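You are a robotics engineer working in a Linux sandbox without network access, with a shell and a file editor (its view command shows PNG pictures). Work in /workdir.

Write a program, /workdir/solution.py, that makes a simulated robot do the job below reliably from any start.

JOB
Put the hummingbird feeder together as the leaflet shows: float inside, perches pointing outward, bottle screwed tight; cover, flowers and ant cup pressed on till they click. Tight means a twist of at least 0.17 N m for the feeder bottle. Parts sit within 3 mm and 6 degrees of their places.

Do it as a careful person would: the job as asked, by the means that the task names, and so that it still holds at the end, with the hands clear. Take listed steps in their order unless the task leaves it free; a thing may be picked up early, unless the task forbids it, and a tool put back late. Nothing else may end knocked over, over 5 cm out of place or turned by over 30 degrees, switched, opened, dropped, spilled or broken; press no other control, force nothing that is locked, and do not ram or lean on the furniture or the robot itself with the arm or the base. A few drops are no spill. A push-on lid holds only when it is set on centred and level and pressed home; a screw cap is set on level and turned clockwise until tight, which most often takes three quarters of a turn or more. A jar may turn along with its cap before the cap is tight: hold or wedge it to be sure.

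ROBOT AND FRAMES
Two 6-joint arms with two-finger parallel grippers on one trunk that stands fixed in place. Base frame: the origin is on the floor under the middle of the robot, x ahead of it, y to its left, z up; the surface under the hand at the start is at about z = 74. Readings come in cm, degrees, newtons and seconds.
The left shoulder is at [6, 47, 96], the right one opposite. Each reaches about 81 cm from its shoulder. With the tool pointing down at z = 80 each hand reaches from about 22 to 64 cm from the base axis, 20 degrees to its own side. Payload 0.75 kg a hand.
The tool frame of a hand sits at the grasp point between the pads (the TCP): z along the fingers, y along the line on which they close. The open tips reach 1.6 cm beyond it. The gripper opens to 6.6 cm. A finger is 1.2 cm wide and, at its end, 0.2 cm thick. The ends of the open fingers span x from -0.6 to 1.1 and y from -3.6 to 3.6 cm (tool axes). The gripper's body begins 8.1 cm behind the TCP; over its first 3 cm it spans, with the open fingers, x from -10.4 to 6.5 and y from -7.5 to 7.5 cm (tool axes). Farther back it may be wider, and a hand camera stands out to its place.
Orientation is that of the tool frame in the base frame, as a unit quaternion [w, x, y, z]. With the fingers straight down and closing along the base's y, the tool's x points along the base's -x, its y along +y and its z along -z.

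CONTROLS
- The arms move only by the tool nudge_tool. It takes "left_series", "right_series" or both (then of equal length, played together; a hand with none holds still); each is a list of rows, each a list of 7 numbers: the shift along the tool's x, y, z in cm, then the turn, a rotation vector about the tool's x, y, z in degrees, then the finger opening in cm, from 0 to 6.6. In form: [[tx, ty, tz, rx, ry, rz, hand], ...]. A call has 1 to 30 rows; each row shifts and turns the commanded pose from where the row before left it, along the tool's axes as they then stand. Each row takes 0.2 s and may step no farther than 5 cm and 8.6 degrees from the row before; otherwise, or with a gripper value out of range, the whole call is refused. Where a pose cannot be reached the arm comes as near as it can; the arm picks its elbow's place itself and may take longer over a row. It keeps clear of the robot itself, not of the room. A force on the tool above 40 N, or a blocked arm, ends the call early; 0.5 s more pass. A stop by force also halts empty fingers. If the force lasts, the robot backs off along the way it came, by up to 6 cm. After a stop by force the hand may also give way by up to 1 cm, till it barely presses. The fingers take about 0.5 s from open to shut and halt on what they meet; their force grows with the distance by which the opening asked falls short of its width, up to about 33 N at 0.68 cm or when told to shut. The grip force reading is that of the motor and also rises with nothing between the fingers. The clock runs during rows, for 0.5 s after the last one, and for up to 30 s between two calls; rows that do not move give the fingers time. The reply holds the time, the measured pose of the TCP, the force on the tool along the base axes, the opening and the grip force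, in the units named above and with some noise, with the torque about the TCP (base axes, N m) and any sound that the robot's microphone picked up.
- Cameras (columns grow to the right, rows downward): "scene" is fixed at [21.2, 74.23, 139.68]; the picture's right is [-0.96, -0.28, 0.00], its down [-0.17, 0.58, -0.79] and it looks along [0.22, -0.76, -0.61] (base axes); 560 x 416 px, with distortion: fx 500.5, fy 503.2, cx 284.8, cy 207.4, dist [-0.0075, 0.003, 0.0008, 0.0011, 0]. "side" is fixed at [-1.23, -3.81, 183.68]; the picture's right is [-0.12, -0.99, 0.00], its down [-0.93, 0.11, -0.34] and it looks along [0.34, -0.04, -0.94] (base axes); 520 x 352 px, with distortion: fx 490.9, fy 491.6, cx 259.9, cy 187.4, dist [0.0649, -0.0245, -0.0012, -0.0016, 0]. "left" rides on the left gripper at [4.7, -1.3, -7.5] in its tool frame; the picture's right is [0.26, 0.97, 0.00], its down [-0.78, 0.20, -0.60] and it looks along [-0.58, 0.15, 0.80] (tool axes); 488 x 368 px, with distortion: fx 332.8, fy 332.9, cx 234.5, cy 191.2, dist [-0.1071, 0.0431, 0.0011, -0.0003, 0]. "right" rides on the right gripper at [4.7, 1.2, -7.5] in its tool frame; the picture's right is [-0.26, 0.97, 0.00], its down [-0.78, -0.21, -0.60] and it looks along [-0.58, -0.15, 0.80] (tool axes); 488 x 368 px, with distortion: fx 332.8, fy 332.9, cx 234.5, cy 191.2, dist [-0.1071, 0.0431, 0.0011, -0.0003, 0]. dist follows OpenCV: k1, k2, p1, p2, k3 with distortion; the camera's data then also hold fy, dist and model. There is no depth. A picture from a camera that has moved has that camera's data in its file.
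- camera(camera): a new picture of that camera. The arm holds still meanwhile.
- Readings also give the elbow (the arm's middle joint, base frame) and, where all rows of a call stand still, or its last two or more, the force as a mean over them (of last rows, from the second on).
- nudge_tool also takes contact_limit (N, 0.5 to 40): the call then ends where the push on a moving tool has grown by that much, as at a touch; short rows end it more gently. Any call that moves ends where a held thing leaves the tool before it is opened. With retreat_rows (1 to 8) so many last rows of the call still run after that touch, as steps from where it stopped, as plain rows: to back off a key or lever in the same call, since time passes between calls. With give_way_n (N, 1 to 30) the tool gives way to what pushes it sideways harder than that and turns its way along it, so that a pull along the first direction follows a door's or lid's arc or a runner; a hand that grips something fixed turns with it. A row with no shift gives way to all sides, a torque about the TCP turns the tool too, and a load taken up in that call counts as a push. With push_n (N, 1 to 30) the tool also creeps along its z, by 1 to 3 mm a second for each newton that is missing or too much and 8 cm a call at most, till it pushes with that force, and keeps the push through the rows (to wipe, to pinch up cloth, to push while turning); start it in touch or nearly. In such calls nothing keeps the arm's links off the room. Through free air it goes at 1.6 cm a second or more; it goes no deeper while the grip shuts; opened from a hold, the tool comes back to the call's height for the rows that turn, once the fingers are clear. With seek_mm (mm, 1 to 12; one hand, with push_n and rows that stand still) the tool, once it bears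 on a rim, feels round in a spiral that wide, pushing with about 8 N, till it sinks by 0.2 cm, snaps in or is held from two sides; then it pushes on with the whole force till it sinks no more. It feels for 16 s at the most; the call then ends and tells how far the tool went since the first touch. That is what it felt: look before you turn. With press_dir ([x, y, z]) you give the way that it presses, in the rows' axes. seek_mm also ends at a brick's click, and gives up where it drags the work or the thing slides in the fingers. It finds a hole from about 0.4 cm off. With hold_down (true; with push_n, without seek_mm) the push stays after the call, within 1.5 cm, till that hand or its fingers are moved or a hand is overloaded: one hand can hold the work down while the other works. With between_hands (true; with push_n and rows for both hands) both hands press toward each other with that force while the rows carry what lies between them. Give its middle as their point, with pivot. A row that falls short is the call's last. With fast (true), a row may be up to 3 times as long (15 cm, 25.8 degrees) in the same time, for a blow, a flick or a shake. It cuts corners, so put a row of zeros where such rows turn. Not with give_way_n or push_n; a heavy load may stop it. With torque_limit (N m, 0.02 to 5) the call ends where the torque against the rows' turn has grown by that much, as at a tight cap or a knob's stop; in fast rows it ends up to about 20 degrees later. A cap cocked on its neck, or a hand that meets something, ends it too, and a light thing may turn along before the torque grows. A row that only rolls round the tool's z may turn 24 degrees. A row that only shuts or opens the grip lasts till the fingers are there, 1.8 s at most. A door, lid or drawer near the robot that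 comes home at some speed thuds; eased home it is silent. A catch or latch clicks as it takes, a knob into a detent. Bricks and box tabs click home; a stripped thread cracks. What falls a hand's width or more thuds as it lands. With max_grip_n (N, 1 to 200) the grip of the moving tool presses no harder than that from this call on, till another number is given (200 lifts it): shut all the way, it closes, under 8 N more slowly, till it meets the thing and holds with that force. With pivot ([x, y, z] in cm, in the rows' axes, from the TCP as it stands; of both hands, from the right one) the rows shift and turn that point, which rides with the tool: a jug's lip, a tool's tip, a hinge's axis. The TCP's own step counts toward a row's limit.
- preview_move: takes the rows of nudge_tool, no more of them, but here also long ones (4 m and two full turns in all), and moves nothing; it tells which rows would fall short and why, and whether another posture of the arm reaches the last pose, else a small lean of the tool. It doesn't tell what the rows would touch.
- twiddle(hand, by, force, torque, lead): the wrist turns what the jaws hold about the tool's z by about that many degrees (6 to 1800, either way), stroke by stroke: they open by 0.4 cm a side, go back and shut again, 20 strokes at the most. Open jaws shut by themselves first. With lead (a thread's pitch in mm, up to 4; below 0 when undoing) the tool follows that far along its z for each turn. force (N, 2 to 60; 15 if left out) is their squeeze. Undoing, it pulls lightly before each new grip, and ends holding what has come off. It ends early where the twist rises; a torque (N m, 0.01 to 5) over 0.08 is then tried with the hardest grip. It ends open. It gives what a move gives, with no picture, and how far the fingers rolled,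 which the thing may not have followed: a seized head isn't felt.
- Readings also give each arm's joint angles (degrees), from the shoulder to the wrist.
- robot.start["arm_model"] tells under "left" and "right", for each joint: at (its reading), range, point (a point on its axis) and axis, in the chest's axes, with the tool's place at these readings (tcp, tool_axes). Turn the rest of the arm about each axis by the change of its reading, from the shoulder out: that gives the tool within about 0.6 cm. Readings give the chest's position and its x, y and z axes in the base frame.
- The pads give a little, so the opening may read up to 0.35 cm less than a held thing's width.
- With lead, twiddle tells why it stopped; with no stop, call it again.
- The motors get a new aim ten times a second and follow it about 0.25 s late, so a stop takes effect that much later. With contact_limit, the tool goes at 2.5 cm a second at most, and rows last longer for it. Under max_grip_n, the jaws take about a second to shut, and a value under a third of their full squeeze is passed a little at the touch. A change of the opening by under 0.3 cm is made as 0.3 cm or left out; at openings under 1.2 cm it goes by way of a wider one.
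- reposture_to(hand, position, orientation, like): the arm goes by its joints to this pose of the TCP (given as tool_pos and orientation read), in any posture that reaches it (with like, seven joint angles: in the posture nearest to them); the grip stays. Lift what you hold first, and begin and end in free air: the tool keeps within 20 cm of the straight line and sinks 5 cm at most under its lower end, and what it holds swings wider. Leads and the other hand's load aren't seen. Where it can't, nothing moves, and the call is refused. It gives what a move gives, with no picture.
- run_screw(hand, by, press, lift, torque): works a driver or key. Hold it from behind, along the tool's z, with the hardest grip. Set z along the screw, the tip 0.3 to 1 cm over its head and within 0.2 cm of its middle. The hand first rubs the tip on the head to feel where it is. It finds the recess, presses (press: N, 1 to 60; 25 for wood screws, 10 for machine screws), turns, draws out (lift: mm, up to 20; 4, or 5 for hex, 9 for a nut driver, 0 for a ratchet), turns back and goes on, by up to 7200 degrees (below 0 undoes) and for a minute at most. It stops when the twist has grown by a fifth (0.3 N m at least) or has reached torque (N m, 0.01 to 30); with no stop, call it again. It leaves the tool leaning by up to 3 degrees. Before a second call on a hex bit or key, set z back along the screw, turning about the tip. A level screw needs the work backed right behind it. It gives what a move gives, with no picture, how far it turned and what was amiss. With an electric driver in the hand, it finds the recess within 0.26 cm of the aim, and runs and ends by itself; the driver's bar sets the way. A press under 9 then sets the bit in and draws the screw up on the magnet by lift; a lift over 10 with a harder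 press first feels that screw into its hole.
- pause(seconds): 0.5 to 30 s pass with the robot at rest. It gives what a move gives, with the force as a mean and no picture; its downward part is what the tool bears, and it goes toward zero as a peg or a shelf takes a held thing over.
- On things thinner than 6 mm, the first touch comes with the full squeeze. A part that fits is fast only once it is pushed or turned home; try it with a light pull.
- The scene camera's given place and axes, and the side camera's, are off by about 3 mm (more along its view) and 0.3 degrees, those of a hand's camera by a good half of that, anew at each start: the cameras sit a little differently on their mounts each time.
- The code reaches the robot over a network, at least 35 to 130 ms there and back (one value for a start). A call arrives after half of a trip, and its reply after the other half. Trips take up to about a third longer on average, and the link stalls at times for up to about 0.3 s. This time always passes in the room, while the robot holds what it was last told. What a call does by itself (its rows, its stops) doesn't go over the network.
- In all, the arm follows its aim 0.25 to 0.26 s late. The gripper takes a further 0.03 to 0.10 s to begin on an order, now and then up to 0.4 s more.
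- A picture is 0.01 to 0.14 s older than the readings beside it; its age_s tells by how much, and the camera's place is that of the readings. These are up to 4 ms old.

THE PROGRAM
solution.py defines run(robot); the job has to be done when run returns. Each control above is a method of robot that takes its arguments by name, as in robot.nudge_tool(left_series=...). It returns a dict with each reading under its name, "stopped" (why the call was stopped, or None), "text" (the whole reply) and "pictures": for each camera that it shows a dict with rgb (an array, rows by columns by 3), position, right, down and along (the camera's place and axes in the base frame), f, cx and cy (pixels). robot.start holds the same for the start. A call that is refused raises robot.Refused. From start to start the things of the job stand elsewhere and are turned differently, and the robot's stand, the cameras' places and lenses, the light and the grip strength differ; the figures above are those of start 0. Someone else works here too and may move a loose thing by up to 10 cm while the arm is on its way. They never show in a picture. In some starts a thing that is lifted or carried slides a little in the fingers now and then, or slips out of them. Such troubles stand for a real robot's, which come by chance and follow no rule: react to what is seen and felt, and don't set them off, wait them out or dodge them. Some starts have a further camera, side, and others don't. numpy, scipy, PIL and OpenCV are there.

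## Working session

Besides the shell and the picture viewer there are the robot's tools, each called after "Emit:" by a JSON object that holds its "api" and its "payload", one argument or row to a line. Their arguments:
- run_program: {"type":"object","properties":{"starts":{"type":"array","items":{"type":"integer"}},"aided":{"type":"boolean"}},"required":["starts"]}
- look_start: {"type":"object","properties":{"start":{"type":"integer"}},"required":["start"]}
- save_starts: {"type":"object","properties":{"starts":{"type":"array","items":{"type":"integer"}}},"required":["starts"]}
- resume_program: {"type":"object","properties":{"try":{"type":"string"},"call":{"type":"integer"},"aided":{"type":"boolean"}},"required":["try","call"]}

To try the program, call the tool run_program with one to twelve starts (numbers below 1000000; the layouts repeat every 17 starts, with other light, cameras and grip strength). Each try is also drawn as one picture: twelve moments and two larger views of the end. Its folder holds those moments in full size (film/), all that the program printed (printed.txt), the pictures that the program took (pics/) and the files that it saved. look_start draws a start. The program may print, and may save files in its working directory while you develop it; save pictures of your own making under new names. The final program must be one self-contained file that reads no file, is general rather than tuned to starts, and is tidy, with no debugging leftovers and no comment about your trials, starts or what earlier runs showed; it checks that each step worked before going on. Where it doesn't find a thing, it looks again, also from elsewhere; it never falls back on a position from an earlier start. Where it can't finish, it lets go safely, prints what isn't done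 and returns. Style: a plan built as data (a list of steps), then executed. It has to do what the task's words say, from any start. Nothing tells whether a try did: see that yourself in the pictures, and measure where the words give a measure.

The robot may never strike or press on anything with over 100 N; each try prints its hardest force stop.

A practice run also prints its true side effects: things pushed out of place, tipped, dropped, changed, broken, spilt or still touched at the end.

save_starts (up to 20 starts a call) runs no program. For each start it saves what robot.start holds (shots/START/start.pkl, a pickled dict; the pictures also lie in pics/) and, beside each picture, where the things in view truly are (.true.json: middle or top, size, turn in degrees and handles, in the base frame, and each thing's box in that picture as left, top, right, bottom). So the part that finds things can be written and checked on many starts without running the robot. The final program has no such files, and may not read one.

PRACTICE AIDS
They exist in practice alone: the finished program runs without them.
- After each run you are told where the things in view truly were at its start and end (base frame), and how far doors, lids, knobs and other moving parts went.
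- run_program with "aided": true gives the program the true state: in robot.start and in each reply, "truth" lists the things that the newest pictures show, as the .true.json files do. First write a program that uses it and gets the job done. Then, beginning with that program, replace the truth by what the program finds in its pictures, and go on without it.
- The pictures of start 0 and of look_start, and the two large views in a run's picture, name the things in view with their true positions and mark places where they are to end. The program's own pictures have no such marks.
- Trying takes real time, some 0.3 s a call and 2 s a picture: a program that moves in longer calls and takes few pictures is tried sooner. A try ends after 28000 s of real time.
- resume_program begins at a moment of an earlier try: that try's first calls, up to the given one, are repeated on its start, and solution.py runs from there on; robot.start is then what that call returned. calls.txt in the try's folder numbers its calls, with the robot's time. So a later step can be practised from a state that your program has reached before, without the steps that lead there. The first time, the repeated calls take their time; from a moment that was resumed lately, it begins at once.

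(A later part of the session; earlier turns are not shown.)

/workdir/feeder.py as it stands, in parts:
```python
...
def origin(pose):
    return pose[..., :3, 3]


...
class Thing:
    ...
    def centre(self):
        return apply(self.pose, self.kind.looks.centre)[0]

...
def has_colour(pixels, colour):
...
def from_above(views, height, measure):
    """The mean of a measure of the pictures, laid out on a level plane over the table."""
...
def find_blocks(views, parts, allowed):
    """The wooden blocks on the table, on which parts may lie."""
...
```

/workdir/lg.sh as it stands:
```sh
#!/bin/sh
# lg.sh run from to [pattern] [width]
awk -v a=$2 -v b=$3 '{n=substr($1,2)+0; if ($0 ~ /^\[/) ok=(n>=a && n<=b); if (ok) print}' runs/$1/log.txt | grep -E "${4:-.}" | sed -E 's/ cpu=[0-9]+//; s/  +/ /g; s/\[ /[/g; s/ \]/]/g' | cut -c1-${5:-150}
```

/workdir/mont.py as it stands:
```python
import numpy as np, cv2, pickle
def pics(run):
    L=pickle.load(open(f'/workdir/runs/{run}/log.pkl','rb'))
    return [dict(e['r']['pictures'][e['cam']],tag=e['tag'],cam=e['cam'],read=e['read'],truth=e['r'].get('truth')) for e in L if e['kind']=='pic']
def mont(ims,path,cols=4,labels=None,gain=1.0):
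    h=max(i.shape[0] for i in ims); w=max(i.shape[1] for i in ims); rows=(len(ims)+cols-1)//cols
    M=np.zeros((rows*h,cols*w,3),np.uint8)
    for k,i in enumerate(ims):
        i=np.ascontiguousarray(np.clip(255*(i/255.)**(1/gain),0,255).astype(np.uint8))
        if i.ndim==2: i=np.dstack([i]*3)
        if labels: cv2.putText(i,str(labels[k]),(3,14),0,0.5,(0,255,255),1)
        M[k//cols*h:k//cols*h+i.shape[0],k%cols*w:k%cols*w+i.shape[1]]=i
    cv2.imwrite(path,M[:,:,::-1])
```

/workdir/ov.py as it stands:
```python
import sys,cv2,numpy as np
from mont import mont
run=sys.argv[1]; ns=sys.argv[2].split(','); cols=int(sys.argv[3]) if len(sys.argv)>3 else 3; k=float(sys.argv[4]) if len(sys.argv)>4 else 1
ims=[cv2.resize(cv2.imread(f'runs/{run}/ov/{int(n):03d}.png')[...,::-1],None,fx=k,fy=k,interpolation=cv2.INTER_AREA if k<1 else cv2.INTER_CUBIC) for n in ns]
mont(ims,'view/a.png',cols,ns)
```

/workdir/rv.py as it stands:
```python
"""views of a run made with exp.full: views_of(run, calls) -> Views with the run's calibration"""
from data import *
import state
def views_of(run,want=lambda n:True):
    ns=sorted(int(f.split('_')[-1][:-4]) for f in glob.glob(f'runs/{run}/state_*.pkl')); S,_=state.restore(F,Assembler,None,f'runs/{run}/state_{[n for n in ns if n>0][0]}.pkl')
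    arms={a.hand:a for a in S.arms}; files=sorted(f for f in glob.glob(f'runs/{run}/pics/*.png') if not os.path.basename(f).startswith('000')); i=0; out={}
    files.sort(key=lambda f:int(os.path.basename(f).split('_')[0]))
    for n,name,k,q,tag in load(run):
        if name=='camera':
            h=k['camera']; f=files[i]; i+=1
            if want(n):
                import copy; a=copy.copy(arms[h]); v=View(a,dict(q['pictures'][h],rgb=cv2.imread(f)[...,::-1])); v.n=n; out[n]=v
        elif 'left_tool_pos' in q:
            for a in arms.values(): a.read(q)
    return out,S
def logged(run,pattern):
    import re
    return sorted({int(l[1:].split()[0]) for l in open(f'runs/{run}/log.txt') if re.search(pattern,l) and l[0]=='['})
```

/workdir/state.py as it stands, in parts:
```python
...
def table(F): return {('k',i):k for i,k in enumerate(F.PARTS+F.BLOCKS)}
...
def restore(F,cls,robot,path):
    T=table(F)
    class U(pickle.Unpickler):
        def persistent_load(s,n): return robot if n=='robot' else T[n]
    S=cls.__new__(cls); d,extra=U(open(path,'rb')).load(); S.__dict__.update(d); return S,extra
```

```bash
cd /workdir && cat src/35_recognition.py; ./lg.sh 020_start11 66 90 "MOVE|PRINT|locate|grip" 200;  ./lg.sh 020_start11 436 470 "MOVE|PRINT|locate|grip" 200; ./lg.sh 020_start1 60 143 "found|STEP" 600; tail -5 runs/020_start5/log.txt | cut -c1-400; grep -h "out of reach, appr" runs/020_start5/log.txt | cut -c150-600
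```

```text
# ---------------------------------------------------------------- recognition

ANY_TURN = shift(np.zeros((900, 3)))
ANY_TURN[:, :3, :3] = Rotation.random(900, random_state=1).as_matrix()


def filled(mask):
    contours, _ = cv2.findContours(mask, cv2.RETR_EXTERNAL, cv2.CHAIN_APPROX_SIMPLE)
    return cv2.drawContours(mask.copy(), contours, -1, 1, cv2.FILLED)


def blobs(view, colour, hidden):
    """Connected patches of a colour, as masks."""
    mask = view.coloured(colour) & (1 - hidden)
    count, labels = cv2.connectedComponents(grown(mask, 4 if colour == 'green' else 1))
    areas = np.bincount(labels[mask > 0], minlength=count)
    return [filled(mask & (labels == label)) for label in np.flatnonzero(areas > 40)]


def middle(mask):
    moments = cv2.moments(mask)
    return np.array([moments['m10'], moments['m01']]) / max(moments['m00'], 1e-9)


def overlap(a, b, hidden):
    return np.count_nonzero(a & b & (1 - hidden)) / max(np.count_nonzero((a | b) & (1 - hidden)), 1)


def on_table(kind, poses):
    """The poses raised or lowered till the part touches the table."""
    return shift(np.multiply.outer(TABLE - apply(poses, kind.bulk.points)[..., 2].min(-1), Z)) @ poses


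def levelled(pose):
    """The pose turned the shortest way till its axis is upright."""
    return aligned(pose, axis_of(pose), Z)


def spun_like(kind, pose, before):
    """Of the poses that look the same, the one most like an earlier one; a round part lies with its y level."""
    spins = pose @ about_z(kind.symmetry or 720)
    if not kind.symmetry and abs(pose[2, 2]) < 0.8:
        return spins[spins[:, 2, 0].argmin()]
    return spins[norm(twist_to(spins, before)[:, 3:]).argmin()]


def resting_turns(kind):
    """The ways in which a part can lie on the table, in steps of yaw."""
    turns = []
    for rest in kind.rests:
        level = abs(rest[2, 2]) > 0.99
        span = 360 if not level else 360 / kind.symmetry if kind.symmetry and kind is not COVER else 1
        turns.append(turn(Z, np.arange(0, span, 15)) @ rest)
    return np.concatenate(turns)


def guesses(view, kind, blob, hidden, turns):
    """The few poses on the table, out of these turns, whose silhouettes lie best over the blob."""
    centre, eye = middle(blob), inv(view.camera)
    turns = on_table(kind, turns)
    centres = apply(turns, kind.looks.centre)[:, 0]
    distance = norm(view.on_level(centre, centres[0, 2]) - origin(view.camera))
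    zoom = 24 * distance / (kind.looks.radius * view.lens[0, 0])
    window = np.c_[zoom * np.eye(2), 40 - zoom * centre]
    lens, size = window @ view.lens, np.array([80, 80])
    blob = cv2.warpAffine(blob, window, (80, 80))
    hidden = cv2.warpAffine(hidden, window, (80, 80), borderValue=1)
    aims = np.tile(centre, (len(turns), 1))
    for _ in range(3):
        poses = shift(view.on_level(aims, centres[:, 2]) - centres) @ turns
        shapes = [silhouette(lens, size, eye @ pose, kind.solids) & (1 - hidden) for pose in poses]
        aims += [(middle(blob) - middle(shape)) / zoom * shape.any() for shape in shapes]
    scores = np.array([overlap(shape, blob, hidden) for shape in shapes])
    return [poses[index] for index in np.argsort(-scores)[:3 + len(turns) // 150]
            if scores[index] > max(0.3, scores.max() - 0.12)]


def spun_to_holes(view, kind, pose):
    """The pose turned about its axis so that the part's holes lie on dark spots."""
    poses = pose @ turn(Z, np.arange(-45, 45))
    spots = view.pixels(apply(poses, np.mean(kind.patches['dark'], axis=1)))
    brightness = sample(view.image, spots).sum(-1)
    brightness = np.minimum(brightness / (np.median(brightness, axis=0) + 1), 1.1)
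    return poses[np.where(sample(view.blocked, spots) == 0, brightness, 1).sum(1).argmin()]


def in_sight(view, kind, pose, hidden):
    """The share of a part's outline that is not hidden."""
    points, _ = view.outline(pose, kind.solids)
    return np.mean(sample(hidden, project(view.lens, points)[:, None]) == 0) if len(points) else 0.0


def refine(sights, kind, pose, spread):
    """Fits a part from a rough pose, and scores the result from 0 to 1 by its edges and its colour."""
    view = sights[-1][0]
    reach = int(np.clip(0.2 * kind.looks.radius * view.lens[0, 0] / norm(origin(pose) - origin(view.camera)), 3, 18))
    match = fit(sights, kind, pose, spread, (reach, reach // 2 + 1, reach // 3 + 2, 3, 2))
    if kind is COVER:
        match = fit(sights, kind, spun_to_holes(view, kind, match.pose), spread, (3, 2))
    shapes = [view.covered(match.pose, kind.solids) for view, _ in sights]
    colours = [filled(view.coloured(kind.colour) & grown(shape, reach)) for (view, _), shape in zip(sights, shapes)]
    match.score = (match.share + overlap(np.vstack(shapes), np.vstack(colours), np.vstack([s[1] for s in sights]))) / 2
    match.score -= 0.03 * (match.pose[2, 2] < 0.5 and kind is not BOTTLE)
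    return match


def best_of(matches):
    return max(matches, key=lambda match: match.score, default=Match(None, None, 0, 0))


def candidates(view, kind, hidden, allowed):
    """The blobs that are of the size of this kind of part and lie where `allowed` says."""
    found = []
    for blob in blobs(view, kind.colour, hidden):
        spot = view.on_level(middle(blob), TABLE + kind.looks.centre[2])
        size = np.sqrt(blob.sum() / np.pi) * norm(spot - origin(view.camera)) / view.lens[0, 0] / kind.looks.radius
        if 0.15 < size < 1.35 and allowed(spot):
            found.append(blob)
    return found


def recognise(sights, kind, blob, spread=RESTING, turns=None):
    """The best match of a part to a blob of the last of the sights."""
    view, hidden = sights[-1]
    poses = guesses(view, kind, blob, hidden, resting_turns(kind) if turns is None else turns)
    return best_of(refine(sights, kind, pose, spread) for pose in poses)


# ---------------------------------------------------------------- the table seen from above

CELL = 0.4
MAP = grid(np.arange(12, 92, CELL), np.arange(-84, 84, CELL), [TABLE]).reshape(200, 420, 3)


def from_above(views, height, measure):
    """The mean of a measure of the pictures, laid out on a level plane over the table."""
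    total = count = 0
    for view in views:
        pixels = view.pixels(MAP + height * Z)
        seen = sample(view.blocked, pixels) == 0
        total, count = total + seen * measure(sample(view.image, pixels)), count + seen
    return np.float32(total / np.maximum(count, 1))


def step_along(image, axis):
    return np.roll(image, -2, axis) - np.roll(image, 2, axis)


def find_table(views):
    """The lowest and the highest x and y of the table top, which is greyer than all round it."""
    def warmth(image):
        return (image[..., 0] - image[..., 2]) / (image.max(2) + 12)

    xs, ys = MAP[:, 0, 0], MAP[0, :, 1]
    tint = from_above(views, 0, warmth)
    ahead = np.clip(step_along(tint, 0), -0.1, 0.1)[:, np.abs(ys) < 60].mean(1)
    aside = np.median(np.clip(step_along(tint, 1), -0.3, 0.3)[(xs > 30) & (xs < 66)], 0)
    near = np.where((xs > 16) & (xs < 42), ahead, 0)
    far, right, left = ahead * ((xs > 58) & (xs < 90)), aside * (np.abs(ys + 58) < 24), aside * (np.abs(ys - 58) < 24)
    return (np.array([xs[near.argmin()] if near.min() < -0.05 else 18, ys[right.argmin()] if right.min() < -0.05 else -80]),
            np.array([xs[far.argmax()] if far.max() > 0.02 else 90, ys[left.argmax()] if left.max() > 0.05 else 80]))


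def find_leaflet(views, wall):
    """The leaflet's board, found by the step to white along its lower edge."""
    steps = from_above(views, 0.2, lambda image: np.clip(step_along(np.log(image.min(2) + 10), 0), -0.2, 0.5))
    steps[(MAP[..., 0] < 42) | (MAP[..., 0] > wall - 5)] = 0
    best, along = (-np.inf,), np.arange(-62, 63)
    for yaw in range(-24, 25):
        line = np.zeros((61, 125), np.float32)
        cells = np.int32(np.round(np.outer(along, turn(Z, yaw)[:2, 1]))) + [30, 62]
        line[cells[:, 0], cells[:, 1]] = np.where(np.abs(along) * CELL < 21, 1, -1)
        score = cv2.filter2D(steps, -1, line, borderType=cv2.BORDER_CONSTANT)
        best = max(best, (score.max(), yaw, score.argmax()))
    foot = shift(MAP.reshape(-1, 3)[best[2]]) @ turn(Z, best[1])
    return fixture('leaflet', (-0.3, 2), (-21.7, 21.7), (0, 31), foot @ turn(Y, 29.7))


def find_blocks(views, parts, allowed):
    """The wooden blocks on the table, on which parts may lie."""
    tan = np.uint8(from_above(views, 1.7, lambda image: has_colour(image, 'tan')) > 0.55)
    tan = cv2.morphologyEx(cv2.morphologyEx(tan, cv2.MORPH_OPEN, np.ones((3, 3))), cv2.MORPH_CLOSE, np.ones((7, 7)))
    blocks = []
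    for contour in cv2.findContours(tan, cv2.RETR_EXTERNAL, cv2.CHAIN_APPROX_SIMPLE)[0]:
        centre, size, yaw = cv2.minAreaRect(np.float32(MAP[contour[:, 0, 1], contour[:, 0, 0], :2]))
        if min(size) > 2.5 and 5 < max(size) < 25 and allowed(np.array([*centre, TABLE])):
            pose = shift([*centre, TABLE]) @ turn(Z, yaw + 90 * (size[1] > size[0]))
            sights = [(view, view.hiding(parts)) for view in views if in_sight(view, BLOCKS[2], pose, view.blocked) > 0.2]
            tries = [(kind, pose @ shift(along * X)) for kind in BLOCKS[:2] for along in (-1.5, 0, 1.5)]
            if max(size) < 12:
                tries = [(BLOCKS[2], shift(ahead * X) @ pose @ turn(Z, yaw)) for ahead in (0, 2.5) for yaw in (0, 30, 60)]
            fits = [(kind, refine(sights, kind, start, RESTING)) for kind, start in tries if sights]
            kind, match = max(fits, key=lambda entry: entry[1].score, default=(None, best_of([])))
            if match.score > 0.45:
                blocks.append(Thing(kind, match.pose))
    return blocks
[70 t=120] MOVE next_move 0.4 float left w 1.45 tilts 0 0 from [35.73 27.09 74.9] up [-0. 0. 1.] to [38.67 2.04 74.39] 
[72 t=132] locate float True [-0.12 -0.02 0.06 0.48 0.15 -0.19] score 0.95 share 0.93 pts 126 ERR [-0.8 0.2 0.1] tilt 1/0
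[75 t=134] locate float False [0. 0. 0. 0. 0. -0.] score 0.44 share 0.45 pts 128 ERR [-6.7 2.5 0.1] tilt 1/0
[75 t=134] locate float True [-0. 0. 0.01 0.19 0.01 0.16] score 0.94 share 0.93 pts 126 ERR [-6.7 2.5 0.1] tilt 1/0
[77 t=137] grip left 0.0 [0.5 0.1 0.8] 25.7
[79 t=139] PRINT the fingers missed the float
[81 t=140] locate float False [0. 0. 0. 0. 0. 0.] score 0.00 share 0.01 pts 1 ERR [-6.7 2.5 0.1] tilt 1/0
[81 t=140] locate float False [0. 0. 0. 0. 0. 0.] score 0.00 share 0.01 pts 1 ERR [-6.7 2.5 0.1] tilt 1/0
[83 t=143] locate float True [6.12 -2.26 -0.06 -0.67 -0.17 0.04] score 0.72 share 0.98 pts 57 ERR [-0.6 0.2 0.] tilt 0/0
[85 t=148] locate float True [-0.08 -0.08 0.12 0.07 0.26 0.24] score 0.91 share 0.95 pts 179 ERR [-0.6 0.1 0.1] tilt 0/0
[85 t=148] MOVE next_move 0.2 float left w 1.45 tilts 0 0 from [41.65 24.74 75.02] up [-0. 0. 1.] to [38.67 2.04 74.39] 
[87 t=153] locate float True [-0.01 0.11 -0.06 0.46 -0.06 0.1] score 0.95 share 0.93 pts 134 ERR [-0.7 0.2 0.1] tilt 1/0
[90 t=155] locate float True [0.02 -0.03 -0.04 0.01 -0.18 -0.03] score 0.88 share 0.90 pts 265 ERR [-0.6 0.2 0.] tilt 1/0
[436 t=586] locate perch False [0. 0. 0. 0. -0. -0.] score 0.52 share 0.34 pts 37 ERR [-1.8 -1.4 -0.5] tilt 38/90
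[436 t=586] locate perch False [0. 0. 0. 0. -0. -0.] score 0.52 share 0.34 pts 37 ERR [-1.8 -1.4 -0.5] tilt 38/90
[438 t=592] locate perch True [2.39 1.98 -1.2 -32.06 95.1 3.2] score 0.78 share 0.75 pts 55 ERR [-0.6 0.1 0.1] tilt 90/90
[440 t=595] locate perch True [0.15 -0.12 -0.14 -1.06 -0.8 0.74] score 0.69 share 0.59 pts 111 ERR [-0.5 -0. -0.] tilt 90/90
[440 t=595] MOVE next_move 18.0 perch right w 0.4 tilts 39 59 from [54.33 -35.21 75.08] up [0.27 0.96 -0.01] to [53.79 -37.94 76.31] RELAY
[442 t=601] locate perch True [-0.06 0.09 -0.02 -1.39 -1.71 -0.63] score 0.68 share 0.55 pts 86 ERR [-0.5 0.1 -0.1] tilt 91/90
[445 t=603] locate perch True [0.02 -0.02 -0.04 -0.27 -1.19 0.1] score 0.70 share 0.58 pts 180 ERR [-0.5 0.1 -0.2] tilt 90/90
[452 t=610] grip right 0.0 [1.1 1.3 0.1] 22.6
[454 t=613] PRINT the fingers missed the perch
[457 t=615] locate perch False [0. 0. 0. 0. -0. 0.] score 0.56 share 0.46 pts 6 ERR [-2.2 4.4 -0.2] tilt 90/90
[457 t=615] locate perch False [0. 0. 0. 0. -0. 0.] score 0.56 share 0.46 pts 6 ERR [-2.2 4.4 -0.2] tilt 90/90
[459 t=622] locate perch True [1.45 -4.18 0.21 161.41 -7.1 -36.95] score 0.75 share 0.74 pts 50 ERR [-0.7 0.1 0.1] tilt 90/90
[461 t=627] locate perch True [0.11 0.03 -0.19 -0.08 0.04 2.14] score 0.72 share 0.62 pts 136 ERR [-0.6 0.1 -0.1] tilt 90/90
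[461 t=627] MOVE next_move 15.7 perch right w 0.4 tilts 29 58 from [55.86 -39.41 75.05] up [0.29 -0.96 0.] to [53.79 -37.23 76.31] RELAY
[463 t=632] locate perch True [0.05 0.07 0.06 2.47 -3.57 0.66] score 0.79 share 0.77 pts 138 ERR [-0.6 0.1 -0.1] tilt 90/90
[466 t=634] locate perch True [0.05 -0.07 0.05 -0.3 -0.78 -0.31] score 0.75 share 0.71 pts 246 ERR [-0.5 0.1 -0.1] tilt 90/90
[468 t=637] grip right 0.29 [3.1 -0.8 3.2] 32.3
[141 t=216] found [('bas', 44.0, 11.0), ('bot', 54.0, -17.0), ('ant', 42.0, -14.0), ('flo', 49.0, 27.0), ('flo', 38.0, 27.0), ('flo', 50.0, 29.0), ('per', 38.0, -27.0), ('per', 31.0, -29.0), ('per', 27.0, -7.0), ('per', 40.0, -3.0), ('flo', 28.0, 28.0), ('blo', 48.0, -6.0), ('blo', 34.0, -13.0)]
[141 t=216] STEP 1 set the float on its pin
  File "/workdir/exp.py", line 90, in succeeds
    if count.count(i)>3 or P.clock>1500: raise RuntimeError('enough')
                                         ^^^^^^^^^^^^^^^^^^^^^^^^^^^^
RuntimeError: enough

': "row 10 (row 10: the arm would meet the robot's body; short by 1.2 cm and 3.0 degrees)"}
```

```bash
cd /workdir && cat state.py | head -50; cat h4.py; ./lg.sh 020_start11 395 436 "MOVE|PRINT|locate|grip|measure" 170 | tail -22
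```

```text
"""pickling the workshop for resume"""
import pickle, numpy as np
def table(F): return {('k',i):k for i,k in enumerate(F.PARTS+F.BLOCKS)}
def save(F,S,path,extra=None):
    T={id(k):n for n,k in table(F).items()}; rb=S.arms[0].robot
    class P(pickle.Pickler):
        def persistent_id(s,o): return 'robot' if o is rb else T.get(id(o))
    P(open(path,'wb')).dump((S.__dict__,extra))
def restore(F,cls,robot,path):
    T=table(F)
    class U(pickle.Unpickler):
        def persistent_load(s,n): return robot if n=='robot' else T[n]
    S=cls.__new__(cls); d,extra=U(open(path,'rb')).load(); S.__dict__.update(d); return S,extra
from rv import *
import time
def trouble(run,n): return state.restore(F,Assembler,None,f'runs/{run}/trouble_{n}.pkl')[0]
def goals_for(S,joint):
    seats=S.cover_seat@joint.seats if joint.on_cover else joint.seats
    seats=[s for s in seats if all(norm(origin(s)-origin(p.place))>1 for p in S.mounted(joint.kind))]
    return (S.feeder.pose@np.array(seats)[:,None]@about_z(joint.spins)).reshape(-1,4,4)
tl=lambda T:round(angle_between(axis_of(T),-Z))
def desc(m): return '%.1f '%m.cost+(f'{m.arm.hand} w{m.grip.width} tilts {tl(m.thing.pose@m.grasp)},{tl(m.goal@m.grasp)} to {origin(m.goal)} up {m.goal[2,:3]}' if m.arm else '')
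if __name__=='__main__':
  for run,n,joint in (('019_start3',303,FLOWER_IN_COVER),('019_start9',336,PERCH_IN_LUG),('019_start8',520,PERCH_IN_LUG),('019_start6',875,PERCH_IN_LUG),('019_start13',551,PERCH_IN_LUG)):
    S=trouble(run,n); goals=goals_for(S,joint); poses,grips=grasps(joint.kind); print(run,'feeder',origin(S.feeder.pose))
    for t in S.loose(joint.kind):
        print('  ',t.centre,'up',t.pose[2,:3],'fetch',[S.fetching(a,t).min().round(1) for a in S.arms],'seat',[S.effort(a,goals[:,None]@poses,grips,joint.depth+2.3,S.obstacles(t,a)).min(1).reshape(-1,joint.spins).min(1) for a in S.arms],'| direct',desc(S.direct(t,goals,joint.depth+2.3)),'| relay',desc(S.relay(t,goals,joint.depth+2.3)))
[396 t=538] measure_held perch 1.00/166 [0.1 0.02 0.05 -0.89 -0.35 -0.05] ERR [-0.5 0. 0.] tilt 37/37
[398 t=542] measure_held perch 0.96/161 [0.05 -0.02 -0.02 -0.39 -0.26 0.05] ERR [-0.5 0.1 0.1] tilt 5/5
[398 t=542] locate feeder True [-0.05 0.08 0.06 0.01 -0.06 0.48] score 0.86 share 0.79 pts 136 ERR [-0.5 0.2 0.1] tilt 0/0
[401 t=544] measure_held perch 0.98/166 [-0.01 -0.06 -0.04 -0.39 -0.32 -0.04] ERR [-0.5 0.2 0.] tilt 1/0
[401 t=544] locate feeder False [0. 0. -0.08 -0.11 -0.02 0.] score 1.00 share 1.00 pts 17 ERR [-0.5 0.2 0.] tilt 0/0
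[420 t=562] locate feeder True [0.03 0.08 0.03 0.38 0.09 -0.39] score 0.80 share 0.64 pts 100 ERR [-0.4 0.3 0.] tilt 0/0
[420 t=562] MOVE next_move 15.1 perch right w 0.4 tilts 38 46 from [59.67 -17.71 74.56] up [-0.61 -0. 0.79] to [53.65 -37.68 76.32] RELAY
[422 t=569] locate perch True [0.11 -0.12 -0.19 0.19 -0.17 -0.06] score 0.71 share 0.54 pts 84 ERR [-0.5 -0. -0.1] tilt 38/38
[425 t=573] locate perch True [0.04 0.02 -0.05 0.14 0.17 0.25] score 0.73 share 0.63 pts 179 ERR [-0.5 -0. -0.2] tilt 38/38
[427 t=576] grip right 0.29 [-3.4 -1.3 0.4] 33.0
[429 t=578] measure_held perch 0.99/79 [0.21 0.08 0.16 -0.88 0.77 1.74] ERR [-0.5 -0.1 -0.1] tilt 37/36
[431 t=581] measure_held perch 0.97/78 [0.03 0.07 0. -0.18 0.48 0.2] ERR [-0.5 0. -0.1] tilt 10/8
[436 t=586] locate perch False [0. 0. 0. 0. -0. -0.] score 0.52 share 0.34 pts 37 ERR [-1.8 -1.4 -0.5] tilt 38/90
[436 t=586] locate perch False [0. 0. 0. 0. -0. -0.] score 0.52 share 0.34 pts 37 ERR [-1.8 -1.4 -0.5] tilt 38/90
```

```bash
cd /workdir && cat rv.py; cat > q1.py <<'P'
from rv import *
for r in sorted(glob.glob('runs/019_start*')+glob.glob('runs/020_start*')):
    f=sorted(glob.glob(r+'/state_*.pkl'),key=lambda s:int(s.split('_')[-1][:-4]))[1]
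    try:
        S=state.restore(F,Assembler,None,f)[0]; print(r[5:],f.split('_')[-1],S.table.ravel().round(),origin(S.leaflet.pose).round(),len(S.things))
    except Exception as e: print(r,e)
P
python q1.py; python ov.py 020_start11 425,429,431,436,440,445 3
```

```text
"""views of a run made with exp.full: views_of(run, calls) -> Views with the run's calibration"""
from data import *
import state
def views_of(run,want=lambda n:True):
    ns=sorted(int(f.split('_')[-1][:-4]) for f in glob.glob(f'runs/{run}/state_*.pkl')); S,_=state.restore(F,Assembler,None,f'runs/{run}/state_{[n for n in ns if n>0][0]}.pkl')
    arms={a.hand:a for a in S.arms}; files=sorted(f for f in glob.glob(f'runs/{run}/pics/*.png') if not os.path.basename(f).startswith('000')); i=0; out={}
    files.sort(key=lambda f:int(os.path.basename(f).split('_')[0]))
    for n,name,k,q,tag in load(run):
        if name=='camera':
            h=k['camera']; f=files[i]; i+=1
            if want(n):
                import copy; a=copy.copy(arms[h]); v=View(a,dict(q['pictures'][h],rgb=cv2.imread(f)[...,::-1])); v.n=n; out[n]=v
        elif 'left_tool_pos' in q:
            for a in arms.values(): a.read(q)
    return out,S
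def logged(run,pattern):
    import re
    return sorted({int(l[1:].split()[0]) for l in open(f'runs/{run}/log.txt') if re.search(pattern,l) and l[0]=='['})
019_start0 70.pkl [ 26. -74.  82.  62.] [62. -5. 74.] 16
019_start12 69.pkl [ 30. -65.  86.  71.] [65.  3. 74.] 16
019_start13 70.pkl [ 17. -64.  71.  72.] [52.  4. 74.] 16
019_start2 69.pkl [ 22. -64.  78.  72.] [58.  5. 74.] 16
019_start3 72.pkl [ 18. -54.  71.  80.] [52. 11. 74.] 16
019_start6 69.pkl [ 22. -70.  78.  66.] [57.  2. 74.] 16
019_start8 70.pkl [ 25. -64.  81.  72.] [62.  4. 74.] 16
019_start9 71.pkl [ 22. -49.  76.  80.] [57. 21. 74.] 16
020_start1 141.pkl [ 22. -54.  77.  34.] [58. 14. 74.] 13
020_start10 69.pkl [ 25. -69.  81.  66.] [62. -1. 74.] 16
020_start11 70.pkl [ 21. -64.  76.  72.] [56.  9. 74.] 16
020_start14 70.pkl [ 18. -60.  72.  77.] [53.  9. 74.] 16
020_start15 71.pkl [ 18. -60.  72.  77.] [53.  9. 74.] 16
020_start16 70.pkl [ 18. -54.  72.  80.] [50. 20. 74.] 16
020_start4 69.pkl [ 21. -70.  76.  66.] [58. -3. 74.] 14
020_start5 70.pkl [ 30. -60.  86.  76.] [66. 12. 74.] 16
020_start7 71.pkl [ 25. -60.  81.  77.] [62.  9. 74.] 16
```

View /workdir/view/a.png

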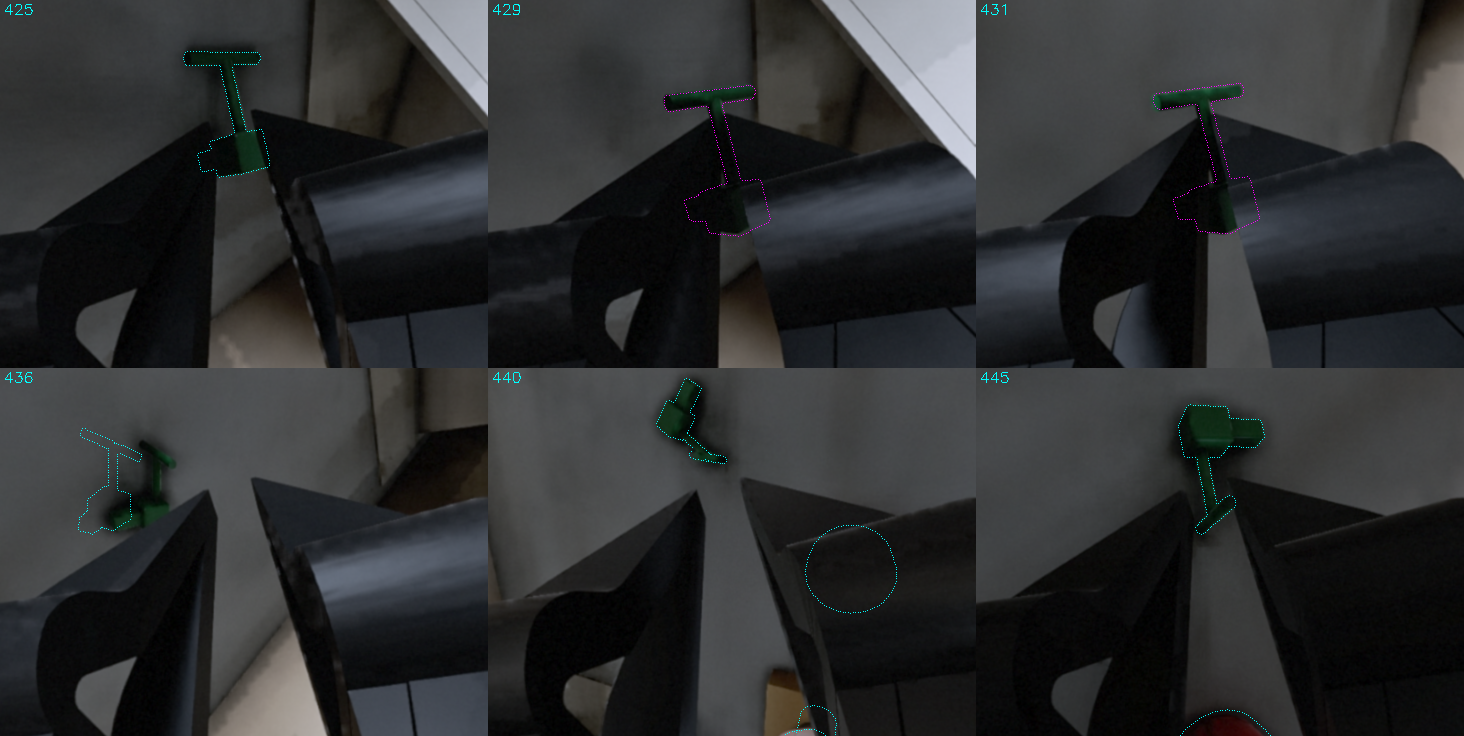

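```bash
cd /workdir && cat > q2.py <<'P'
from rv import *
ims=[]
for run in sys.argv[1:]:
    V,S=views_of(run,lambda n:n<36); views=list(V.values())
    print(run,len(views),[(t.centre.round(),t.kind.looks.high) for t in S.things if t.kind in BLOCKS])
    tan=from_above(views,1.7,lambda im:has_colour(im,'tan'))
    col=np.dstack([from_above(views,1.7,lambda im:im[...,k]) for k in range(3)])
    ims.append(np.hstack([np.clip(255*(col/255)**.6,0,255),np.dstack([tan*255]*3)])[::-1,::-1])
    parts=[t for t in S.things if t.kind not in BLOCKS]
    oref=F.refine
    def refine(*a):
        m=oref(*a); print('   ',a[1].looks.high,origin(m.pose).round(),round(m.score,2),round(m.share,2)); return m
    F.refine=refine; find_blocks(views,parts,S.on_table_top); F.refine=oref
cv2.imwrite('view/a.png',cv2.resize(np.uint8(np.vstack(ims)),None,fx=1.5,fy=1.5)[...,::-1])
P
python q2.py 020_start4
```

```text
020_start4 15 [(array([49., 24., 75.]), array([8. , 2. , 1.6]))]
    [10.   3.5  1.8] [47. 22. 74.] 0.52 0.49
    [10.   3.5  1.8] [47. 26. 74.] 0.47 0.42
    [10.   3.5  1.8] [47. 26. 74.] 0.47 0.41
    [8.  2.  1.6] [49. 24. 74.] 0.91 0.9
    [8.  2.  1.6] [49. 24. 74.] 0.91 0.89
    [8.  2.  1.6] [49. 24. 74.] 0.9 0.88
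    [10.   3.5  1.8] [ 38. -28.  74.] 0.23 0.09
    [10.   3.5  1.8] [ 40. -27.  74.] 0.18 0.07
    [10.   3.5  1.8] [ 41. -27.  74.] 0.16 0.07
    [8.  2.  1.6] [ 38. -26.  74.] 0.19 0.07
    [8.  2.  1.6] [ 38. -26.  74.] 0.15 0.04
    [8.  2.  1.6] [ 38. -26.  74.] 0.15 0.05
```

View /workdir/view/a.png

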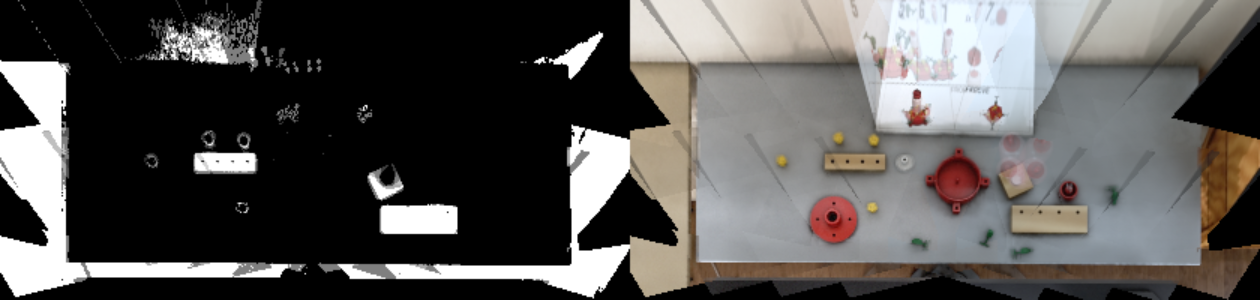

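```bash
cd /workdir && grep -l "left the tool" runs/*/log.txt runs/*/calls.txt 2>/dev/null; grep -h "left the tool" runs/*/log.txt | grep send | cut -c1-100; ./lg.sh 020_start14 520 575 "measure|locate ant" 100; python ov.py 020_start14 $(./lg.sh 020_start14 520 560 "measure|locate ant" 100 | sed -E 's/^\[([0-9]+).*/\1/' | head -4 | paste -sd,) 4; python - <<'P'
import cv2,numpy as np
a=cv2.imread('/workdir/view/a.png'); b=np.hstack([cv2.imread('/workdir/runs/020_start1/ov/%03d.png'%n) for n in (168,172,176,181)]); cv2.imwrite('/workdir/view/a.png',np.vstack([a,b]))
P
```

```text
runs/019_start3/log.txt
runs/020_start1/log.txt
[162 t=228 cpu=16]   send left 19 {} gap 0.0 F [-1.8, 0.5, 0.6] T [0.02, -0.07, -0.01] {'stopped': '
[169 t=268 cpu=18]   send left 19 {} gap 0.0 F [-3.1, 3.3, -0.5] T [-0.05, -0.08, 0.01] {'stopped': 
[521 t=693] locate ant cup True [-0.05 -0.05 0.03 -0. 0.37 0.14] score 0.94 share 0.91 pts 137 ERR [
[524 t=695] locate ant cup True [-0.02 -0. 0.04 -0.15 0.09 0.04] score 0.94 share 0.90 pts 300 ERR [
[528 t=699] measure_held ant cup 0.99/155 [0.01 -0.01 0.01 0.09 0.02 -0.5] ERR [0. -0.3 0.1] tilt 1/
[530 t=705] measure_held ant cup 0.80/116 [0.05 0.05 0.02 -0.44 -0.06 0.03] ERR [0.4 -0.4 0.2] tilt 
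[534 t=712] measure_held ant cup 1.00/130 [-0.01 -0.03 0.01 -0.2 0.02 -0.12] ERR [0.3 -0.3 0.2] tilt
[538 t=718] measure_held ant cup 1.00/108 [0. -0.02 -0.01 -0.04 0.22 -0.01] ERR [0.3 -0.4 0.2] tilt 
[542 t=724] measure_held ant cup 0.95/103 [-0. 0.01 0.01 0.01 0.04 -0.09] ERR [0.3 -0.3 0.2] tilt 2/
[547 t=731] measure_held ant cup 1.00/88 [0. -0.04 -0. -0.3 0.07 0.12] ERR [0.3 -0.4 0.2] tilt 1/0
```

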